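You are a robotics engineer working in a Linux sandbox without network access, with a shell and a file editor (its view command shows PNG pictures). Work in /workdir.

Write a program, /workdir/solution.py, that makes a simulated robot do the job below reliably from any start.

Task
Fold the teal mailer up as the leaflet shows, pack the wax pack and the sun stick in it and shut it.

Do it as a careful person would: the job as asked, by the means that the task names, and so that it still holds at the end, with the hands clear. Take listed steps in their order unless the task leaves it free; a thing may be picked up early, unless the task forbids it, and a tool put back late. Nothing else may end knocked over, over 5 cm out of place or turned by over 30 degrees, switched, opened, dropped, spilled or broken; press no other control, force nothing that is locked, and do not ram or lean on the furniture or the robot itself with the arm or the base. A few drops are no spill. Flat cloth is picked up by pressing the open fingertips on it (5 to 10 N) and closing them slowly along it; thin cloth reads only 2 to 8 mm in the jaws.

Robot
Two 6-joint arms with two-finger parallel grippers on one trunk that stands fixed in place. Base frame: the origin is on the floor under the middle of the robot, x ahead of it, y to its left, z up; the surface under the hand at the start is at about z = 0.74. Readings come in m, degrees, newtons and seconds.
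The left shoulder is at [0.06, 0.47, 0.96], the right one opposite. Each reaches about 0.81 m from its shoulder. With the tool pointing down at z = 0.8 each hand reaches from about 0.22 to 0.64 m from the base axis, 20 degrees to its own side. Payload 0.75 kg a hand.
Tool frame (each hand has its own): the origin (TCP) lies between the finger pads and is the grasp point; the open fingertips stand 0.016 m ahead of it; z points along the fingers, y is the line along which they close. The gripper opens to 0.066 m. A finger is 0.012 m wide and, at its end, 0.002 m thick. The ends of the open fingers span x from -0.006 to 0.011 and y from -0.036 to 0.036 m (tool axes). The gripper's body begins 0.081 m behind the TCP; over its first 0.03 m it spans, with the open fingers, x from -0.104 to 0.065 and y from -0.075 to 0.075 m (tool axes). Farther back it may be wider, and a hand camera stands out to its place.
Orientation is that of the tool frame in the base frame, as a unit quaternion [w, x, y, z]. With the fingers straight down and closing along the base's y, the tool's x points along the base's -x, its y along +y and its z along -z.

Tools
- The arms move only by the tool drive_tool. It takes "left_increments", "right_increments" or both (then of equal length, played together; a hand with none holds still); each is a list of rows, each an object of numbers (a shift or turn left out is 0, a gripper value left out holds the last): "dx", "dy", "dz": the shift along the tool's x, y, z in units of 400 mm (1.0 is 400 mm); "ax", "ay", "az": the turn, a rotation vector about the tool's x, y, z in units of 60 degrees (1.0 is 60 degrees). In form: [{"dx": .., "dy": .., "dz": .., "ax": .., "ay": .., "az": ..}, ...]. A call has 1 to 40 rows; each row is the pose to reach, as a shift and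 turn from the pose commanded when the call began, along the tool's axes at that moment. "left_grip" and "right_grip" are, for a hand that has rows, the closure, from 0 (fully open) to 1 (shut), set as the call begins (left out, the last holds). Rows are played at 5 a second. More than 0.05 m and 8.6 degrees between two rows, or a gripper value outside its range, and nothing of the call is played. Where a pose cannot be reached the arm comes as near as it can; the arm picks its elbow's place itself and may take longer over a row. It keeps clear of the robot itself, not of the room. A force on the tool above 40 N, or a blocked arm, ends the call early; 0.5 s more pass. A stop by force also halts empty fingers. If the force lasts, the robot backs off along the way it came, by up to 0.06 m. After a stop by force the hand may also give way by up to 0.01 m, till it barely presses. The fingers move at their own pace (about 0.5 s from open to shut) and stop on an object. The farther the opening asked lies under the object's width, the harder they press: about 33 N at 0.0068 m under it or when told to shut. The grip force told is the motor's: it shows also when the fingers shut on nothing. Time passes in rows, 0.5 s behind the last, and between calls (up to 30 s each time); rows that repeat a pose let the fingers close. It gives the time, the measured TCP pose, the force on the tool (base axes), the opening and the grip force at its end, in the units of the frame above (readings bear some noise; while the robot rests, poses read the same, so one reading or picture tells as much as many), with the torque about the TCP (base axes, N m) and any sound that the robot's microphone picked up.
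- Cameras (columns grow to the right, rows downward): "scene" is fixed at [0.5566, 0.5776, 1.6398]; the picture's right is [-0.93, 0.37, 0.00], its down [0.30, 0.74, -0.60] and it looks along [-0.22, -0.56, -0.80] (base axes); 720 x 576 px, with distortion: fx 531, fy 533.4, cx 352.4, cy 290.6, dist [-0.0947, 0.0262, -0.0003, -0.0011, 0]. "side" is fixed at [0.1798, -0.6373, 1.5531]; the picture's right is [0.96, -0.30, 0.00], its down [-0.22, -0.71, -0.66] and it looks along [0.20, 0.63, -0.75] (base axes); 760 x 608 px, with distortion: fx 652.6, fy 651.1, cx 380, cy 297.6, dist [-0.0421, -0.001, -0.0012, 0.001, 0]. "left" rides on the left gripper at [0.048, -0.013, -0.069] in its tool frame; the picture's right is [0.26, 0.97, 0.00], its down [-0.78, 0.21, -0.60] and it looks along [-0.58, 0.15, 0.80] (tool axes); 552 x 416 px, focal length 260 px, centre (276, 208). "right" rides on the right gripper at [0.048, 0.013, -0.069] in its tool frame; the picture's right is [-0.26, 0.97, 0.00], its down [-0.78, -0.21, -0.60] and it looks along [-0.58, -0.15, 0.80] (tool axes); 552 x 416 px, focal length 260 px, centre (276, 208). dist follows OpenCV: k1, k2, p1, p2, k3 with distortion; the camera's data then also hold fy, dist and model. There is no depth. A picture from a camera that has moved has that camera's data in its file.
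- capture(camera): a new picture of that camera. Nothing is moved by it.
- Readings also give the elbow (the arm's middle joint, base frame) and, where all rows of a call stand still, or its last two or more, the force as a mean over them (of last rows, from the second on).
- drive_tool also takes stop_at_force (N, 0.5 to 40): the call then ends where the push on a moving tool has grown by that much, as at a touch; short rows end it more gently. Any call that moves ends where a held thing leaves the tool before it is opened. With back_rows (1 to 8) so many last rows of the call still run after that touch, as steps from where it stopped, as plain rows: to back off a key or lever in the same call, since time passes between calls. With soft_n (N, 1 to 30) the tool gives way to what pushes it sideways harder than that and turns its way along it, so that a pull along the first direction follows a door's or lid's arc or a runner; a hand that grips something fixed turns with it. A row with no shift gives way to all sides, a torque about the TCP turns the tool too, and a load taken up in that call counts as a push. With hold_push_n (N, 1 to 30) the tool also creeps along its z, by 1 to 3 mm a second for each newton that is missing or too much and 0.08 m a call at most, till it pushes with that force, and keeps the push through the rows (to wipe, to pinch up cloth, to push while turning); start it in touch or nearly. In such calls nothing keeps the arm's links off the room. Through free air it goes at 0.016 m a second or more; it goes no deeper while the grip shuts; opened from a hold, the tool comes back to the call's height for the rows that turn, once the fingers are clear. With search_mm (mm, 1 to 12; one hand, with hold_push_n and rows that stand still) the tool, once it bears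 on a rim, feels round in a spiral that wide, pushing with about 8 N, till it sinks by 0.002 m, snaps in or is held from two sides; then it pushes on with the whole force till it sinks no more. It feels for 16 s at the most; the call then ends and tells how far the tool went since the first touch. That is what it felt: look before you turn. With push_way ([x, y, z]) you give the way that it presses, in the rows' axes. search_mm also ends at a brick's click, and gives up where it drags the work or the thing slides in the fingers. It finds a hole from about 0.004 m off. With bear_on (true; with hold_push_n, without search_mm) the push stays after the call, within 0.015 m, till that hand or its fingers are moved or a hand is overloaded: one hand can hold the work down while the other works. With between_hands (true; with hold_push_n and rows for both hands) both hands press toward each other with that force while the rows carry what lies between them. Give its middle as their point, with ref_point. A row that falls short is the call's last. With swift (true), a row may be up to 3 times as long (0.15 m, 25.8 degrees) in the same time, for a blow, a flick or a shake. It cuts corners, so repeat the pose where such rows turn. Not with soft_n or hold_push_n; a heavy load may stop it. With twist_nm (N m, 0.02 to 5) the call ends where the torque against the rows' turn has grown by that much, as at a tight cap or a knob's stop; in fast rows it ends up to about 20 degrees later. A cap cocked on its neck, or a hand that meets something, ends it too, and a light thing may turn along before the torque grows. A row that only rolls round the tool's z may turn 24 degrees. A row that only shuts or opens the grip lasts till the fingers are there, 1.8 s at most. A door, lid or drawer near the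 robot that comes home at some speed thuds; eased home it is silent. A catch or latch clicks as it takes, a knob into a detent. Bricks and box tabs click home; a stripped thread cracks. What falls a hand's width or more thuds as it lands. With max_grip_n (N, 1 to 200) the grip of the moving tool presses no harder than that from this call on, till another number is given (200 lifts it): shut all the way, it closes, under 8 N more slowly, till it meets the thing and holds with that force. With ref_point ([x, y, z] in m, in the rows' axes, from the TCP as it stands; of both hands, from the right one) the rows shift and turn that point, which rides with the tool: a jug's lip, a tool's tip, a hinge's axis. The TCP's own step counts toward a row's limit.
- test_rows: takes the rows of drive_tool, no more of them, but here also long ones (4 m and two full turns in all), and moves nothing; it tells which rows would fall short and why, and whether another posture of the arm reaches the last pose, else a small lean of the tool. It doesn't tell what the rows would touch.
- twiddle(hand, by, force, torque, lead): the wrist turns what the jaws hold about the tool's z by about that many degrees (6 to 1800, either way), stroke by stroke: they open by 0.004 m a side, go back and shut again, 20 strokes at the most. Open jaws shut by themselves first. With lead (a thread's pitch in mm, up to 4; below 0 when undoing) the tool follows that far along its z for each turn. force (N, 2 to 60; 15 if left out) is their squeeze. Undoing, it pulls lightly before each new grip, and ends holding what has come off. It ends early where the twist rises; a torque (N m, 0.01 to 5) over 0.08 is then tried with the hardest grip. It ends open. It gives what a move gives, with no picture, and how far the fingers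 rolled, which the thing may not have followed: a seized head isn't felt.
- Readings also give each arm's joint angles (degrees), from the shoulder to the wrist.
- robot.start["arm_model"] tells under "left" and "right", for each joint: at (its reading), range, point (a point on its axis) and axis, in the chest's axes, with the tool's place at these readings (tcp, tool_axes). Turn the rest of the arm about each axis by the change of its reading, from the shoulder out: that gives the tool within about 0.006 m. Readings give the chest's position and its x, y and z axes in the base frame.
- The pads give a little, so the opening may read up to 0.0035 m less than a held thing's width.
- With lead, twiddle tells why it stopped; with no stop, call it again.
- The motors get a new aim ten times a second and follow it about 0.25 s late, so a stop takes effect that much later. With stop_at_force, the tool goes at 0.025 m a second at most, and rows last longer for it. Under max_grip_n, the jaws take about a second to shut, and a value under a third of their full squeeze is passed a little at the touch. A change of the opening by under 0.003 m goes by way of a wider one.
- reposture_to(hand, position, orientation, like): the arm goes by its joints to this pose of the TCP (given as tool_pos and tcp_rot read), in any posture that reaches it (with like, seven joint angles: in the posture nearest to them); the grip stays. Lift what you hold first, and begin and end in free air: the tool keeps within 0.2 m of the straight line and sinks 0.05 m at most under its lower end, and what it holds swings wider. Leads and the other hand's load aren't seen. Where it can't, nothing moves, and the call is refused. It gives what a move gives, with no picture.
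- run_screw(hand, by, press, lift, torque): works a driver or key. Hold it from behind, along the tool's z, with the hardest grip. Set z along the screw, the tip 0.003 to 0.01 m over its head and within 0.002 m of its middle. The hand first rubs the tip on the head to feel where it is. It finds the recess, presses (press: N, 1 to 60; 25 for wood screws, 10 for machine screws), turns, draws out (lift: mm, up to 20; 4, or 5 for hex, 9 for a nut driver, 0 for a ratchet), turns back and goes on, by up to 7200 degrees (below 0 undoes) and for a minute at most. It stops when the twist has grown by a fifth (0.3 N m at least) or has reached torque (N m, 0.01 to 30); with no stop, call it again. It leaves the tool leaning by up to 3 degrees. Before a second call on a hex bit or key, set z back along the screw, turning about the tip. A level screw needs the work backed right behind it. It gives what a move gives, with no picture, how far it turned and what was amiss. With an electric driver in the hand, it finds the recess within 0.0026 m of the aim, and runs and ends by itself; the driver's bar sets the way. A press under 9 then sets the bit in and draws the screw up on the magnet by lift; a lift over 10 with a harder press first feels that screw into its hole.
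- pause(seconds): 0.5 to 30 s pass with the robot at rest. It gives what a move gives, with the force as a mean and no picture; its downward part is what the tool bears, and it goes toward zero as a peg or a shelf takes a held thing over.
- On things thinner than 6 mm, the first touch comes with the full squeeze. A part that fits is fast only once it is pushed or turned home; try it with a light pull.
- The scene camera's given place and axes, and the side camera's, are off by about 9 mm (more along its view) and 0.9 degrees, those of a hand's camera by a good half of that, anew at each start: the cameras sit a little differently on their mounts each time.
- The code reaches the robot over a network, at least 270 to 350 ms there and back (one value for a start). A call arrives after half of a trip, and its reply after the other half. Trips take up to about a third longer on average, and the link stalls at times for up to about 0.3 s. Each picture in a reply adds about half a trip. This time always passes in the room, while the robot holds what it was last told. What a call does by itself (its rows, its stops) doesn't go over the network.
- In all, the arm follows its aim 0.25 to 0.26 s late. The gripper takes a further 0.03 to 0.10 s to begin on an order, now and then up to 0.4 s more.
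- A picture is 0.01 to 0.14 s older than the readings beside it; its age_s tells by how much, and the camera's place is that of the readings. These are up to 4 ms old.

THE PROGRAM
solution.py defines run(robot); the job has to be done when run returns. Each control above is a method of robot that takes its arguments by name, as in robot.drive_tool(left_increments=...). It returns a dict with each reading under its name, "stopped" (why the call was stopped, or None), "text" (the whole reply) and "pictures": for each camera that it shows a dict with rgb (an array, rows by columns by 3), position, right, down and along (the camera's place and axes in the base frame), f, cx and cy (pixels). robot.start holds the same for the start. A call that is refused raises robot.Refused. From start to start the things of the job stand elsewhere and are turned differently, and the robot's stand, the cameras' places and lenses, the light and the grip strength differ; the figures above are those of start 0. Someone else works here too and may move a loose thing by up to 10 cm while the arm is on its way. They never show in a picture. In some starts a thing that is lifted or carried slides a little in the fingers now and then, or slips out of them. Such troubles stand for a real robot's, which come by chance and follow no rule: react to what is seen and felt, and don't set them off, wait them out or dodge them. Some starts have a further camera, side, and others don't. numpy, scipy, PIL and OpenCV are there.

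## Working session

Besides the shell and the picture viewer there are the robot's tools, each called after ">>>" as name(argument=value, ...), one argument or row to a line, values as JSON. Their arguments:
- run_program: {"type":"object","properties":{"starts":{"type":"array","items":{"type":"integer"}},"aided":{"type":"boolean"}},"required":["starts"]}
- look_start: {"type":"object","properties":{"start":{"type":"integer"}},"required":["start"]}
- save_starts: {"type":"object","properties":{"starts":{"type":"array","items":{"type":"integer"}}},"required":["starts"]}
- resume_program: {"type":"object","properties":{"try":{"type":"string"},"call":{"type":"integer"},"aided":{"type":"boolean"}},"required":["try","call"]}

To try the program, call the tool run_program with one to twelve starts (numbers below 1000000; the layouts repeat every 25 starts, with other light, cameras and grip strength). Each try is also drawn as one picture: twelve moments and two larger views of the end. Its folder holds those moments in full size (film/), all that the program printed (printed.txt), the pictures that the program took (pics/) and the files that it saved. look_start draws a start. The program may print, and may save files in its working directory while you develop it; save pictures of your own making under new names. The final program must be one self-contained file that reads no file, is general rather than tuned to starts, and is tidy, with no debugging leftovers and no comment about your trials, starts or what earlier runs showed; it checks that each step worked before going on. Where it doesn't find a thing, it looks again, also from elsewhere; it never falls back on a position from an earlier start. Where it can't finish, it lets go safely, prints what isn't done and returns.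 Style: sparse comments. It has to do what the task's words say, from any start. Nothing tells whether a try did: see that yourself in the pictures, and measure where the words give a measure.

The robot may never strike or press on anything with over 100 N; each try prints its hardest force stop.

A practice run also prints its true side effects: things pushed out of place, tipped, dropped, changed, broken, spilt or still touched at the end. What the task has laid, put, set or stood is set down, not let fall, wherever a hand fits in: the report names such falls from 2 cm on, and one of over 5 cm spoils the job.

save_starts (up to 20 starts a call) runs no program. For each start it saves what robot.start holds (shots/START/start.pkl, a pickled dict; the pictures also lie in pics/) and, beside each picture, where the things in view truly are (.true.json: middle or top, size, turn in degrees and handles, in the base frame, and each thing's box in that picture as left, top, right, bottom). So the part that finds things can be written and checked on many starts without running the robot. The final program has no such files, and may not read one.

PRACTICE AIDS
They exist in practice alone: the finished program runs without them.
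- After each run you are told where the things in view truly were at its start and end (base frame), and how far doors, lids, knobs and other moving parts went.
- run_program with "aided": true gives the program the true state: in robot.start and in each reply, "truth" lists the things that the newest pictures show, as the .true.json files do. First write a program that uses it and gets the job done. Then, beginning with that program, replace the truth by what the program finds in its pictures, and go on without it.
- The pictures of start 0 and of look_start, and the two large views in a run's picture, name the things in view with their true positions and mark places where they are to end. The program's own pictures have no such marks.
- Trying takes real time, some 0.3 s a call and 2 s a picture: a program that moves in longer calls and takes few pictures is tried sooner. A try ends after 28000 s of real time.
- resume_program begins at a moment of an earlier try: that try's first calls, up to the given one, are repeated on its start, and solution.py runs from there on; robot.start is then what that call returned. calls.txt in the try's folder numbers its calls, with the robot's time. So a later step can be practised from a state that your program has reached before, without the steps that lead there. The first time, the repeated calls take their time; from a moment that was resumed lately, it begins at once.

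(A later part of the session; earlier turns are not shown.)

View /workdir/tmp/m.png

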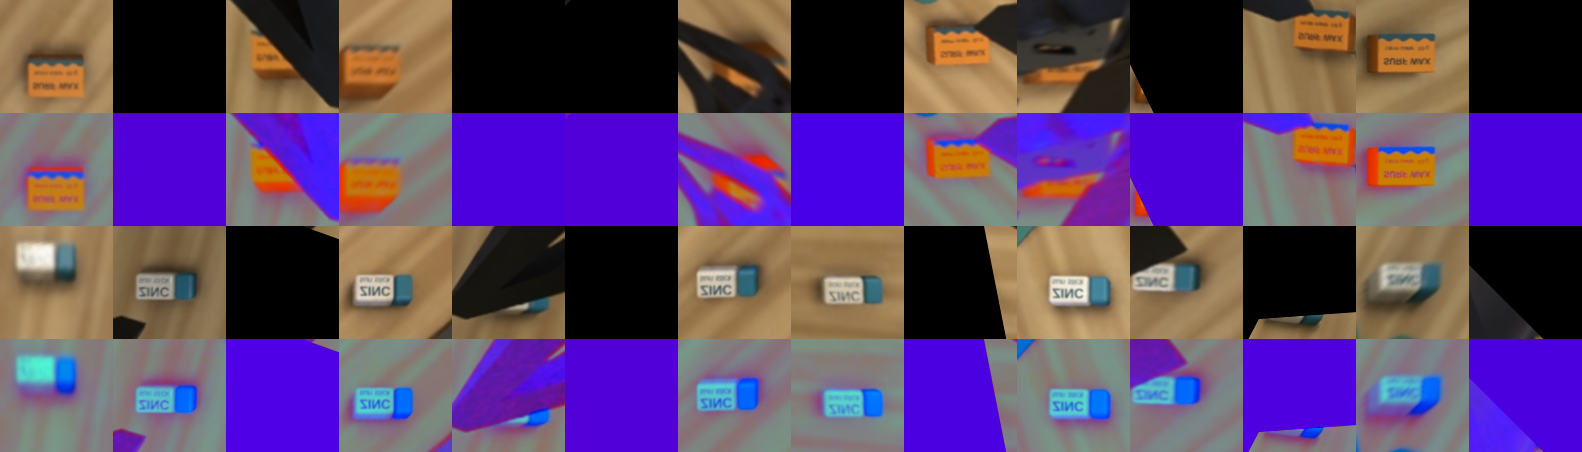

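```bash
cd /workdir; ls; wc -l src/*.py *.py; cat src/a_math.py src/b_card.py
```

```text
build.py
clear.py
dev.py
dry.py
ik.py
load.py
log.pkl
mm.py
mm.sh
montage.py
old
pics
plot.py
runs
shots
solution.py
src
start0
steps.py
tmp
x1.py
x10.py
x11.py
x12.py
x13.py
x14.py
x15.py
x16.py
x17.py
x18.py
x2.py
x3.py
x4.py
x5.py
x6.py
x7.py
x8.py
x9.py
    91 src/a_math.py
    78 src/b_card.py
   140 src/c_sight.py
   263 src/d_rig.py
    59 src/e_survey.py
     8 build.py
    17 clear.py
    73 dev.py
    92 dry.py
     8 ik.py
    11 load.py
    17 mm.py
    16 montage.py
    10 plot.py
  1035 solution.py
   326 steps.py
     6 x1.py
    11 x10.py
     8 x11.py
     5 x12.py
    10 x13.py
    10 x14.py
     5 x15.py
    17 x16.py
    11 x17.py
     4 x18.py
    20 x2.py
    21 x3.py
    27 x4.py
    12 x5.py
    15 x6.py
    23 x7.py
    15 x8.py
    15 x9.py
  2479 total
"""Folds the teal mailer, packs the wax pack and the sun stick in it and shuts it."""
import cv2
import numpy as np
from scipy.optimize import least_squares
from scipy.spatial.transform import Rotation

MM = 0.001
TABLE = 0.74
HANDS = ('left', 'right')
SIDES = {'left': 1, 'right': -1}
OTHER = {'left': 'right', 'right': 'left'}
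UP = np.array([0.0, 0.0, 1.0])
inv = np.linalg.inv


class Trouble(Exception):
    pass


def unit(v):
    v = np.asarray(v, float)
    return v / np.linalg.norm(v)


def sin(a):
    return np.sin(np.radians(a))


def cos(a):
    return np.cos(np.radians(a))


def wrap(a):
    return (a + 180) % 360 - 180


def turn(v):
    return cv2.Rodrigues(np.array(v, float))[0]


def turn_of(R):
    return Rotation.from_matrix(R).as_rotvec()


def pose(p, R):
    T = np.eye(4)
    T[:3, :3], T[:3, 3] = R, p
    return T


def about(point, rotvec):
    R = turn(rotvec)
    return pose(point - R @ point, R)


def nudge(v):
    return pose(v[:3], turn(v[3:6]))


def twist(T):
    return np.r_[T[:3, 3], turn_of(T[:3, :3])]


def on_table(x, y, yaw):
    return pose([x, y, TABLE], turn(UP * np.radians(yaw)))


def place(T, P):
    return np.asarray(P) @ T[:3, :3].T + T[:3, 3]


def shifted(T, d):
    return pose(T[:3, 3] + d, T[:3, :3])


def aim(z, y):
    z = unit(z)
    x = unit(np.cross(y, z))
    return np.column_stack([x, np.cross(z, x), z])


def between(A, B, t):
    R = A[:3, :3] @ turn(t * turn_of(A[:3, :3].T @ B[:3, :3]))
    return pose(A[:3, 3] + t * (B[:3, 3] - A[:3, 3]), R)


def gap(A, B):
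    v = twist(inv(A) @ B)
    return np.linalg.norm(v[:3]), np.degrees(np.linalg.norm(v[3:]))


# The mailer's frame: x toward the lid, y along the floor's long side, z up from the table.
CARD = 2.6
WALL = 63.0


def mirrored(half):
    return half + [(x, -y) for x, y in half[::-1]]


def die_cut():
    """name: (parent, hinge point, hinge axis, outline), parents first."""
    cut = {
        'floor': (None, (0, 0), (0, 1), mirrored([(49, 83.2), (-49, 83.2)])),
        'front': ('floor', (-49, 0), (0, 1),
                  mirrored([(-49, 80), (-112, 80), (-112, 11.3), (-106.3, 9), (-102.3, 3)])),
        'back': ('floor', (49, 0), (0, -1), mirrored([(112, 80), (49, 80)])),
        'lid': ('back', (112, 0), (0, -1), mirrored([(206.5, 72), (112, 72)])),
        'tuck': ('lid', (206.5, 0), (0, -1),
                 mirrored([(263.8, 44), (262.2, 53), (257.5, 60.7), (251, 65.3), (245, 67), (206.5, 67.3)])),
    }
    ear = [(109.9, 80), (108.5, 101), (95, 125), (55.5, 125), (52, 121.5), (52, 80)]
    side = {
        'outer': ('floor', 83.2, [(49.5, 83.2), (49.5, 146.4), (-49.5, 146.4), (-49.5, 83.2)]),
        'top': ('outer', 146.4, [(46, 146.4), (46, 153.2), (-46, 153.2), (-46, 146.4)]),
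        'inner': ('top', 153.2, [(45.7, 153.2), (42.7, 213.7), (-42.7, 213.7), (-45.7, 153.2)]),
        'front ear': ('front', 80, [(-x, y) for x, y in ear[::-1]]),
        'back ear': ('back', 80, ear),
        'wing': ('lid', 72, [(200, 72), (180, 126), (156, 126), (142.8, 117), (132.8, 108),
                             (125.3, 99.5), (118.8, 88.5), (112.5, 72)]),
    }
    for hand, s in SIDES.items():
        for name, (parent, y, outline) in side.items():
            cut[f'{hand} {name}'] = (f'{hand} {parent}' if parent in side else parent, (0, s * y), (s, 0),
                                     [(u, s * v) for u, v in outline[::s]])
    return {name: (parent, np.r_[point, CARD / 2] * MM, np.r_[axis, 0.0],
                   np.array([(x, y, CARD / 2) for x, y in outline]) * MM)
            for name, (parent, point, axis, outline) in cut.items()}


PANELS = die_cut()


def panel_poses(folds):
    T = {None: np.eye(4)}
    for name, (parent, point, axis, _) in PANELS.items():
        T[name] = T[parent] @ about(point, axis * np.radians(folds.get(name, 0.0)))
    return T


def flat_mask(x, y):
    """The flat blank drawn on the grid with these coordinates."""
    mask = np.zeros((len(y), len(x)), np.uint8)
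    for *_, outline in PANELS.values():
        px = (outline[:, :2] - [x[0], y[0]]) / (x[1] - x[0])
        cv2.fillPoly(mask, [np.int32(np.round(px * 16))], 1, shift=4)
    return mask


def rim_samples(step=4 * MM):
    """Points along every panel's border: panel, point, outward normal, and whether it is a cut edge."""
    x, y = np.arange(-0.15, 0.3, MM / 2), np.arange(-0.25, 0.25, MM / 2)
    mask = flat_mask(x, y)
    found = []
    for name, (*_, outline) in PANELS.items():
        for a, b in zip(outline, np.roll(outline, -1, 0)):
            length = np.linalg.norm(b - a)
            count = int((length - 2 * MM) / step)
            normal = np.cross(unit(b - a), UP)
            for i in range(count):
                p = a + unit(b - a) * (1.5 * MM + (length - 3 * MM) * (i + 0.5) / count)
                col, row = np.int32(((p + 4.5 * MM * normal)[:2] - [x[0], y[0]]) / (MM / 2))
                found.append((name, p, normal, not mask[row, col]))
    return [np.array(column) for column in zip(*found)]


RIM_PANEL, RIM_POINT, RIM_NORMAL, RIM_CUT = rim_samples()
```

```bash
cd /workdir; cat src/c_sight.py src/d_rig.py src/e_survey.py
```

```text
class Picture:
    def __init__(self, camera, data):
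        self.camera = camera
        self.rgb = cv2.GaussianBlur(data['rgb'].astype(np.float32), (0, 0), 0.7)
        self.focal = np.array([data['f'], data.get('fy', data['f'])])
        self.centre = np.array([data['cx'], data['cy']])
        self.dist = data.get('dist')
        u, _, v = np.linalg.svd(np.column_stack([data['right'], data['down'], data['along']]))
        self.told = pose(data['position'], u @ v)
        self.pose = self.told
        self.joints = None

    def project(self, P, C=None):
        C = self.pose if C is None else C
        q = (P - C[:3, 3]) @ C[:3, :3]
        xy = np.clip(q[..., :2] / np.maximum(q[..., 2:], 1e-4), -1.5, 1.5)
        if self.dist is not None:
            k1, k2, p1, p2, k3 = self.dist
            x, y = xy[..., 0], xy[..., 1]
            r2 = x * x + y * y
            k = 1 + r2 * (k1 + r2 * (k2 + r2 * k3))
            xy = np.stack([x * k + 2 * p1 * x * y + p2 * (r2 + 2 * x * x),
                           y * k + 2 * p2 * x * y + p1 * (r2 + 2 * y * y)], -1)
        return xy * self.focal + self.centre

    def sample(self, uv):
        uv = uv.astype(np.float32)
        return cv2.remap(self.rgb, uv[..., 0], uv[..., 1], cv2.INTER_LINEAR, borderValue=0)

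    def top_view(self, x, y, z=TABLE, frame=np.eye(4)):
        X, Y = np.meshgrid(x, y)
        return self.sample(self.project(place(frame, np.stack([X, Y, np.full_like(X, z)], -1))))

    def normals(self, P, along, outward, C=None):
        """Pixels of points on edges, and the unit normals there that point outward."""
        uv = self.project(P, C)
        t = self.project(P + MM * along, C) - uv
        n = np.c_[t[:, 1], -t[:, 0]] / (np.linalg.norm(t, axis=1, keepdims=True) + 1e-9)
        return uv, n * np.sign(np.sum(n * (self.project(P + MM * outward, C) - uv), 1))[:, None]

    def edges(self, uv, n, reach, level, inside, outside):
        """Along each normal, the nearest place where `level` falls from an inside to an outside colour."""
        k = 6
        s = np.arange(-reach - 4, reach + 4.1, 0.5)
        rgb = self.sample(uv[:, None] + n[:, None] * s[None, :, None])
        d = level(rgb)
        high, low = d[:, :-2 * k], d[:, 2 * k:]
        e = d[:, k:-k] - (high + low) / 2
        good = inside(rgb[:, :-2 * k]) & outside(rgb[:, 2 * k:])
        good &= d[:, k - 2:-k - 2] - d[:, k + 2:-k + 2] > 0.35 * (high - low)
        at = s[k:-k - 1] + 0.5 * e[:, :-1] / np.maximum(e[:, :-1] - e[:, 1:], 1e-6)
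        cost = np.where(good[:, :-1] & (e[:, :-1] > 0) & (e[:, 1:] <= 0), np.abs(at), 1e3)
        i, j = np.arange(len(uv)), cost.argmin(1)
        return uv + n * at[i, j, None], cost[i, j] <= reach


def greenness(rgb):
    return rgb[..., 1] - rgb[..., 0]


def is_teal(rgb):
    r, g, b = np.moveaxis(rgb, -1, 0)
    return (g - r > 0.13 * (g + r) + 1) & (b < 1.25 * g)


def is_warm(rgb):
    r, g, b = np.moveaxis(rgb, -1, 0)
    return (r - g > 0.03 * (g + r)) & (r > 55) & (r > 1.15 * b)


def soft(residual, scale):
    return np.sign(residual) * scale * np.sqrt(np.log1p((residual / scale) ** 2))


def find_blank(pictures, near=None):
    """Rough pose of the flat blank, by matching its shape in top views of the table."""
    cell = 4 * MM
    x, y = np.arange(-0.15, 0.95, cell), np.arange(-0.65, 0.65, cell)
    votes = np.zeros((len(y), len(x)), np.float32)
    for picture in pictures:
        view = picture.top_view(x, y)
        votes += is_teal(view).astype(np.float32) - is_warm(view)
    grid = np.arange(-70, 71) * cell
    shape = flat_mask(grid, grid).astype(np.float32)
    shape = 1.6 * shape - 0.6 * cv2.dilate(shape, np.ones((13, 13)))
    best = (-np.inf, None)
    for yaw in np.arange(-180, 180, 3.0) if near is None else near + np.arange(-15, 16, 1.5):
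        turned = cv2.warpAffine(shape, cv2.getRotationMatrix2D((70, 70), -yaw, 1), shape.shape)
        _, score, _, (col, row) = cv2.minMaxLoc(cv2.matchTemplate(votes, turned, cv2.TM_CCORR))
        if score > best[0]:
            best = (score, on_table(x[col + 70], y[row + 70], yaw))
    return best[1], best[0] / np.sum(shape > 0)


def view_of_blank(picture, blank, reaches=(24, 14, 8, 4, 3)):
    """The camera's pose in the flat blank's frame, its weight matrix and the number of edge points."""
    P, N = RIM_POINT[RIM_CUT], RIM_NORMAL[RIM_CUT]
    start, v = inv(blank) @ picture.pose, np.zeros(6)
    P = P + np.outer(np.sum(N * (start[:3, 3] - P), 1) < 0, UP) * 0.7 * MM
    for reach in reaches:
        uv, n = picture.normals(P, np.cross(UP, N), N, start @ nudge(v))
        seen, ok = picture.edges(uv, n, reach, greenness, is_teal, is_warm)

        def misfit(v):
            r = np.sum((picture.project(P[ok], start @ nudge(v)) - seen[ok]) * n[ok], 1)
            return np.r_[0.5 * soft(r, max(0.7, reach / 5)), v[:3] / 0.02, v[3:] / 0.08]
        fit = least_squares(misfit, v, x_scale=0.01, max_nfev=12)
        v = fit.x
    spread = inv(fit.jac.T @ fit.jac) + np.diag([0.3 * MM] * 3 + [0.001] * 3) ** 2
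    return start @ nudge(v), np.linalg.cholesky(inv(spread)).T, int(np.sum(np.abs(fit.fun[:-6]) < 0.45))


def finger_edges(width):
    """Points, directions and outward sides of the fingertips' silhouette, in the tool frame."""
    a, b = np.array([8.84, 0.16, 17.0]) * MM, np.array([-1.37, 0.0, 17.0]) * MM
    back, inner = np.array([0.18, 0.48, -1]), np.array([-0.35, 0.09, -1])
    rows = [(a + t * back, back, [1, 0.5, 0.5]) for t in np.linspace(0.003, 0.028, 12)]
    rows += [(b + t * inner, inner, [-1, -0.5, 0.3]) for t in np.linspace(0.003, 0.04, 12)]
    rows += [(a + t * (b - a), unit(b - a), [0, -0.5, 1]) for t in np.linspace(0.25, 0.75, 6)]
    P, along, outward = (np.array(column, float) for column in zip(*rows))
    return [np.vstack([A, A * [1, -1, 1]]) for A in (P + [0, width / 2, 0], along, outward)]


def camera_on_hand(picture, mount, width):
    """The hand camera's true pose in the tool frame, from the open fingertips that it sees."""
    P, along, outward = finger_edges(width)
    v = np.zeros(6)
    for reach in (45, 35, 25, 15, 10, 6, 4, 3):
        uv, n = picture.normals(P, along, outward, mount @ nudge(v))
        seen, ok = picture.edges(uv, n, reach, lambda c: -c[..., 1],
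                                 lambda c: c[..., 1] < 55, lambda c: c[..., 1] > 65)

        def misfit(v):
            r = np.sum((picture.project(P[ok], mount @ nudge(v)) - seen[ok]) * n[ok], 1)
            return np.r_[0.7 * soft(r, max(1, reach / 4)), v[:3] / [0.003, 0.003, 0.007], v[3:] / 0.005]
        fit = least_squares(misfit, v, x_scale=0.01, max_nfev=12)
        v = fit.x
    return v if np.sum(np.abs(fit.fun[:-6]) < 0.5) >= 0.75 * len(P) else None


TIP = np.array([3.7, 0.0, 17.0]) * MM
FULL_WIDTH = 0.066
PLAY = np.radians([0.35, 0.65, 0.46, 0.18, 0.13, 0.3])
STIFFNESS = np.array([85, 260, 260, 55, 80, 30])
TURNING = [0, 1, 3, 4, 5, 6]


def read_pose(reply, hand):
    w, x, y, z = reply[hand + '_tcp_rot']
    return pose(reply[hand + '_tool_pos'], Rotation.from_quat([x, y, z, w]).as_matrix())


class Arm:
    """Kinematics of one arm as it is read, and the errors between that and the truth."""
    # Joint zeros, the arm's footing, the camera on the hand.
    SPREAD = np.r_[0.02, 0.01, 0.01, 0.05, 0.05, 0.05, 0.008, 0.005, 0.002, [0.006] * 3, [0.004] * 3, [0.006] * 3]

    def __init__(self, start, hand):
        model = start['arm_model'][hand]
        chest = pose(start['chest position'], np.array(start['chest axes']).T)
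        self.hand = hand
        self.zero = np.radians(model['at'])[TURNING]
        self.range = np.radians(model['range'])[TURNING]
        self.points = place(chest, np.array(model['point'])[TURNING])
        self.axes = np.array([chest[:3, :3] @ unit(model['axis'][j]) for j in TURNING])
        self.home = chest @ pose(model['tcp'], turn(turn_of(np.array(model['tool_axes']).T)))
        self.mount = inv(read_pose(start, hand)) @ Picture(hand, start['pictures'][hand]).told
        self.errors = np.zeros(18)
        self.mount_errors = []
        self.read(start)
        self.told = read_pose(start, hand)
        self.aimed = self.q.copy()
        self.lead = np.zeros(6)
        self.push = np.zeros(3)

    def chain(self, q):
        T, points, axes = np.eye(4), [], []
        for point, axis, angle in zip(self.points, self.axes, q - self.zero):
            points.append(place(T, point))
            axes.append(T[:3, :3] @ axis)
            T = T @ about(point, axis * angle)
        T = T @ self.home
        return T, np.vstack([np.cross(axes, place(T, TIP) - points).T, 0.2 * np.transpose(axes)])

    def footing(self, errors):
        return shifted(about(self.points[1], errors[9:12]), errors[6:9])

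    def truly(self, q, errors=None):
        errors = self.errors if errors is None else errors
        return self.footing(errors) @ self.chain(q + errors[:6])[0]

    def camera(self, q, errors=None):
        errors = self.errors if errors is None else errors
        return self.truly(q, errors) @ self.mount @ nudge(errors[12:])

    def solve(self, goal, q, wrist=True):
        """Joint readings for a true pose, the wrist bent down; without `wrist`, for the fingertip's place alone."""
        goal, q = inv(self.footing(self.errors)) @ goal, q + self.errors[:6]
        n = 6 if wrist else 3
        for _ in range(60):
            T, J = self.chain(q)
            miss = np.r_[place(goal, TIP) - place(T, TIP), 0.2 * turn_of(goal[:3, :3] @ T[:3, :3].T)][:n]
            if np.linalg.norm(miss) < 3e-5:
                break
            dq = np.linalg.solve(J[:n, :n].T @ J[:n, :n] + 2e-5 * np.eye(n), J[:n, :n].T @ miss)
            q[:n] += dq / max(1, np.abs(dq).max() / 0.3)
        if wrist and q[4] < 0:
            q[3:] = q[3] + np.pi, -q[4], q[5] + np.pi
        q = np.radians(wrap(np.degrees(q - self.errors[:6])))
        if np.linalg.norm(miss) > 2 * MM or np.any(np.abs(q - self.range.mean(1)) > np.ptp(self.range, axis=1) / 2):
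            raise Trouble(f'the {self.hand} hand cannot reach {np.round(goal[:3, 3], 3)}')
        return q

    def strain(self, q, push):
        """How far the soft joints must be led for the fingertip to exert this force."""
        return self.chain(q)[1][:3].T @ push / STIFFNESS

    def read(self, reply):
        q = np.radians(reply[self.hand + '_joint angles'])[TURNING]
        T, J = self.chain(q)
        miss = np.array(reply[self.hand + '_tool_pos']) - T[:3, 3]
        self.q = q + J[:3].T @ np.linalg.solve(J[:3] @ J[:3].T + 0.004 * np.eye(3), miss)
        self.width = reply[self.hand + '_grip_width']
        self.force = np.array(reply[self.hand + '_ft_force'])

    @property
    def now(self):
        return self.truly(self.q)

    @property
    def command(self):
        return self.aimed + self.lead + self.strain(self.aimed, self.push)

    @property
    def goal(self):
        return self.truly(self.aimed)


class Rig:
    """Moves the arms in true coordinates and takes pictures with true camera poses."""

    def __init__(self, robot):
        self.robot = robot
        self.arms = {hand: Arm(robot.start, hand) for hand in HANDS}
        self.fixed = {name: np.zeros(6) for name in ('scene', 'side') if name in robot.start['pictures']}
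        self.views = []
        self.blanks = []

    def drive(self, paths, **options):
        """Plays joint paths, each joint led by its friction's play."""
        paths = self.subdivided(paths)
        for first in range(0, len(next(iter(paths.values()))), 40):
            for hand, path in paths.items():
                arm, rows = self.arms[hand], []
                poses = [arm.chain(q)[0] for q in path[first:first + 40]]
                for T in poses:
                    v = twist(inv(arm.told) @ T)
                    v = np.r_[v[:3] / 0.4, np.degrees(v[3:]) / 60]
                    rows.append(dict(zip(('dx', 'dy', 'dz', 'ax', 'ay', 'az'), map(float, v))))
                options[hand + '_increments'] = rows
                arm.next = poses[-1]
            reply = self.robot.drive_tool(**options)
            for hand, arm in self.arms.items():
                arm.read(reply)
                if hand in paths:
                    arm.told = arm.next
            short = [hand for hand in paths if f'{hand} hand out of reach' in reply['text']]
            if reply['stopped']:
                self.stopped(reply, paths)
                return reply
            if short:
                self.stopped(reply, short)
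                raise Trouble(f'the {short[0]} hand fell short')
        return reply

    def subdivided(self, paths):
        fine = {hand: [] for hand in paths}
        last = {hand: (self.arms[hand].told, self.arms[hand].q) for hand in paths}
        for row in zip(*paths.values()):
            poses = {hand: (self.arms[hand].chain(q)[0], q) for hand, q in zip(paths, row)}
            count = int(max(np.max(np.divide(gap(last[hand][0], poses[hand][0]), (0.042, 7.6))) for hand in paths)) + 1
            for hand, q in zip(paths, row):
                fine[hand] += list(np.linspace(last[hand][1], q, count + 1)[1:])
            last = poses
        return fine

    def stopped(self, reply, paths):
        print('stopped:', reply['stopped'])
        for hand in paths:
            arm = self.arms[hand]
            arm.told, arm.aimed = read_pose(reply, hand), arm.q.copy()
            arm.lead, arm.push = np.zeros(6), np.zeros(3)

    def move(self, left=None, right=None, speed=100, spin=30, hold=0, **options):
        """Takes the tools through lists of true poses, in step, at `speed` mm/s and `spin` degrees/s.

        Each pose comes paired with the force that the fingertip is to exert there.
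        """
        ways = {}
        for (hand, arm), way in zip(self.arms.items(), (left, right)):
            if way is not None:
                ways[hand] = [(arm.goal, arm.push, arm.aimed)]
                for T, push in way if isinstance(way, list) else [way]:
                    ways[hand].append((T, push, arm.solve(T, ways[hand][-1][2])))
        legs = max(map(len, ways.values())) - 1
        ways = {hand: way + way[-1:] * (legs + 1 - len(way)) for hand, way in ways.items()}

        def rows(a, b):
            shift, angle = gap(a[0], b[0])
            swing = np.degrees(np.abs(b[2] - a[2]).max())
            times = shift / MM / speed, angle / spin, swing / spin / 1.2, np.linalg.norm(a[1] - b[1]) / 25, 0.1
            return int(np.ceil(5 * max(times) - 0.01))
        counts = [max(rows(*way[i:i + 2]) for way in ways.values()) for i in range(legs)]
        plans = {}
        for hand, way in ways.items():
            arm = self.arms[hand]
            q, lead, path = arm.aimed, arm.lead, []
            strained = q + arm.strain(q, arm.push)
            for (A, first, a), (B, second, b), count in zip(way, way[1:], counts):
                for t in np.arange(1, count + 1) / count:
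                    push = first + t * (second - first)
                    q = arm.solve(between(A, B, t), a + t * (b - a), wrist=False)
                    step = q + arm.strain(q, push) - strained
                    strained, lead = strained + step, np.clip(lead + 6 * step, -PLAY, PLAY)
                    path.append(strained + lead)
            plans[hand] = q, lead, push, path + path[-1:] * hold
        for hand, plan in plans.items():
            self.arms[hand].aimed, self.arms[hand].lead, self.arms[hand].push = plan[:3]
        return self.drive({hand: plan[3] for hand, plan in plans.items()}, **options)

    def miss(self, hand):
        arm = self.arms[hand]
        return place(arm.now, TIP) - place(arm.goal, TIP)

    def settle(self, *hands, within=1.2, tries=4):
        """In free air, corrects what friction has left of the last move."""
        for _ in range(tries):
            paths = {}
            for hand in hands:
                arm = self.arms[hand]
                if np.linalg.norm(self.miss(hand)) > within * MM:
                    J = arm.chain(arm.q)[1][:3, :3]
                    short = np.r_[np.linalg.solve(J.T @ J + 0.002 * np.eye(3), J.T @ -self.miss(hand)), 0, 0, 0]
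                    lag = arm.aimed + arm.lead - arm.q
                    slack = np.where(np.abs(short) > 0.0012, np.maximum(0.85 * PLAY - lag * np.sign(short), 0), 0)
                    arm.lead = np.clip(arm.lead + 0.8 * short + slack * np.sign(short), -2.5 * PLAY, 2.5 * PLAY)
                    paths[hand] = [arm.aimed + arm.lead]
            if not paths:
                return
            self.drive(paths)

    def grip(self, rows=3, **widths):
        options = {hand + '_grip': float(np.clip(1 - width * MM / FULL_WIDTH, 0, 1)) for hand, width in widths.items()}
        return self.drive({hand: [self.arms[hand].command] * rows for hand in widths}, **options)

    def look(self, camera):
        picture = Picture(camera, self.robot.capture(camera=camera)['pictures'][camera])
        if camera in self.arms:
            picture.joints = self.arms[camera].q.copy()
        return self.posed(picture)

    def posed(self, picture):
        if picture.camera in self.arms:
            picture.pose = self.arms[picture.camera].camera(picture.joints)
        else:
            picture.pose = picture.told @ nudge(self.fixed[picture.camera])
        return picture

    def calibrate(self):
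        """Fits the arms' and cameras' errors, and the blank's places, to all views of the flat blank."""
        names = list(self.arms) + list(self.fixed)
        parts = [arm.errors for arm in self.arms.values()] + list(self.fixed.values()) + self.blanks
        cuts = np.cumsum([len(part) for part in parts])[:-1]

        def misfit(v):
            split = np.split(v, cuts)
            errors, blanks = dict(zip(names, split)), split[len(names):]
            out = []
            for picture, lying, seen, weight in self.views:
                e = errors[picture.camera]
                if picture.camera in self.arms:
                    C = self.arms[picture.camera].camera(picture.joints, e)
                else:
                    C = picture.told @ nudge(e)
                out.append(soft(weight @ twist(inv(on_table(*blanks[lying]) @ seen) @ C), 3))
            for hand, arm in self.arms.items():
                out.append(errors[hand] / Arm.SPREAD)
                if arm.mount_errors:
                    out.append((errors[hand][12:] - np.median(arm.mount_errors, 0)) / np.repeat([0.4 * MM, 0.004], 3))
            out += [errors[name] / [0.006, 0.006, 0.012, 0.012, 0.012, 0.012] for name in self.fixed]
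            return np.concatenate(out)
        scale = np.r_[np.full(cuts[len(names) - 1], 0.01), [0.01, 0.01, 1] * len(self.blanks)]
        fit = least_squares(misfit, np.concatenate(parts), x_scale=scale, max_nfev=15, ftol=1e-3)
        split = np.split(fit.x, cuts)
        for name, errors in zip(names, split):
            if name in self.arms:
                self.arms[name].errors = errors
            else:
                self.fixed[name] = errors
        self.blanks = split[len(names):]
        return np.linalg.norm(fit.fun[:6 * len(self.views)].reshape(-1, 6), axis=1)


def pointing(heading, tilt, roll=0.0):
    """Tool axes: fingers `tilt` degrees off straight down toward `heading`; at roll 0 the jaws are level."""
    return (turn(UP * np.radians(heading)) @ turn([0, -np.radians(tilt), 0])
            @ np.diag([-1.0, 1, -1]) @ turn(UP * np.radians(roll)))


def at(frame, hand, point, angles, finger=0.0, push=(0, 0, 0)):
    """Tool pose with the fingertip at `point` (mm), and its push; given for the left hand, mirrored for the right.

    `finger` is how far (mm) along the jaws' line the tip in question stands from their middle.
    """
    s = SIDES[hand]
    R = pointing(s * angles[0], angles[1], s * angles[2])
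    return (frame @ pose(np.array(point) * [1, s, 1] * MM - R @ (TIP + [0, s * finger * MM, 0]), R),
            frame[:3, :3] @ (np.array(push) * [1, s, 1]))


def rest(hand):
    return at(on_table(0, 0, 0), hand, (270, 430, 230), (0, 0, 0))


SURVEY = (((-40, 80, 190), (0, 5, 0)), ((-70, 60, 110), (0, 25, 30)), ((-20, 110, 90), (-90, 15, 0)),
          ((0, 170, 60), (-100, 40, 0)), ((-20, 150, 70), (-100, 45, -80)), ((20, 100, 80), (-125, 30, -70)),
          ((-60, 120, 70), (-80, 15, -100)))


def note_view(rig, picture, coarse=False):
    """Adds a picture of the flat blank, as it lies now, to the calibration."""
    blank = on_table(*rig.blanks[-1])
    if coarse:
        blank = find_blank([picture], rig.blanks[-1][2])[0]
    seen, weight, count = view_of_blank(picture, blank)
    if count >= 50:
        rig.views.append((picture, len(rig.blanks) - 1, seen, weight))
    return count


def survey(rig):
    rig.grip(left=66, right=66, rows=1)
    rig.move(rest('left'), rest('right'), speed=200, spin=40)
    pictures = [rig.look(name) for name in rig.fixed]
    blank, score = find_blank(pictures[:1])
    rig.blanks.append(np.r_[blank[:2, 3], np.degrees(twist(blank)[5])])
    for picture in pictures:
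        note_view(rig, picture, True)
    for hand, arm in rig.arms.items():
        for i, (point, angles) in enumerate(SURVEY):
            rig.move(**{hand: at(on_table(*rig.blanks[-1][:2], 0), hand, point, angles)}, speed=200, spin=40, hold=1)
            picture = rig.look(hand)
            mount = camera_on_hand(picture, arm.mount, arm.width)
            if mount is not None:
                arm.mount_errors.append(mount)
            count = note_view(rig, picture, i == 0)
            misfits = rig.calibrate()
            print(hand, count, misfits[-1].round(1))
        rig.move(**{hand: rest(hand)}, speed=200, spin=40)
    print(misfits.round(1))
```

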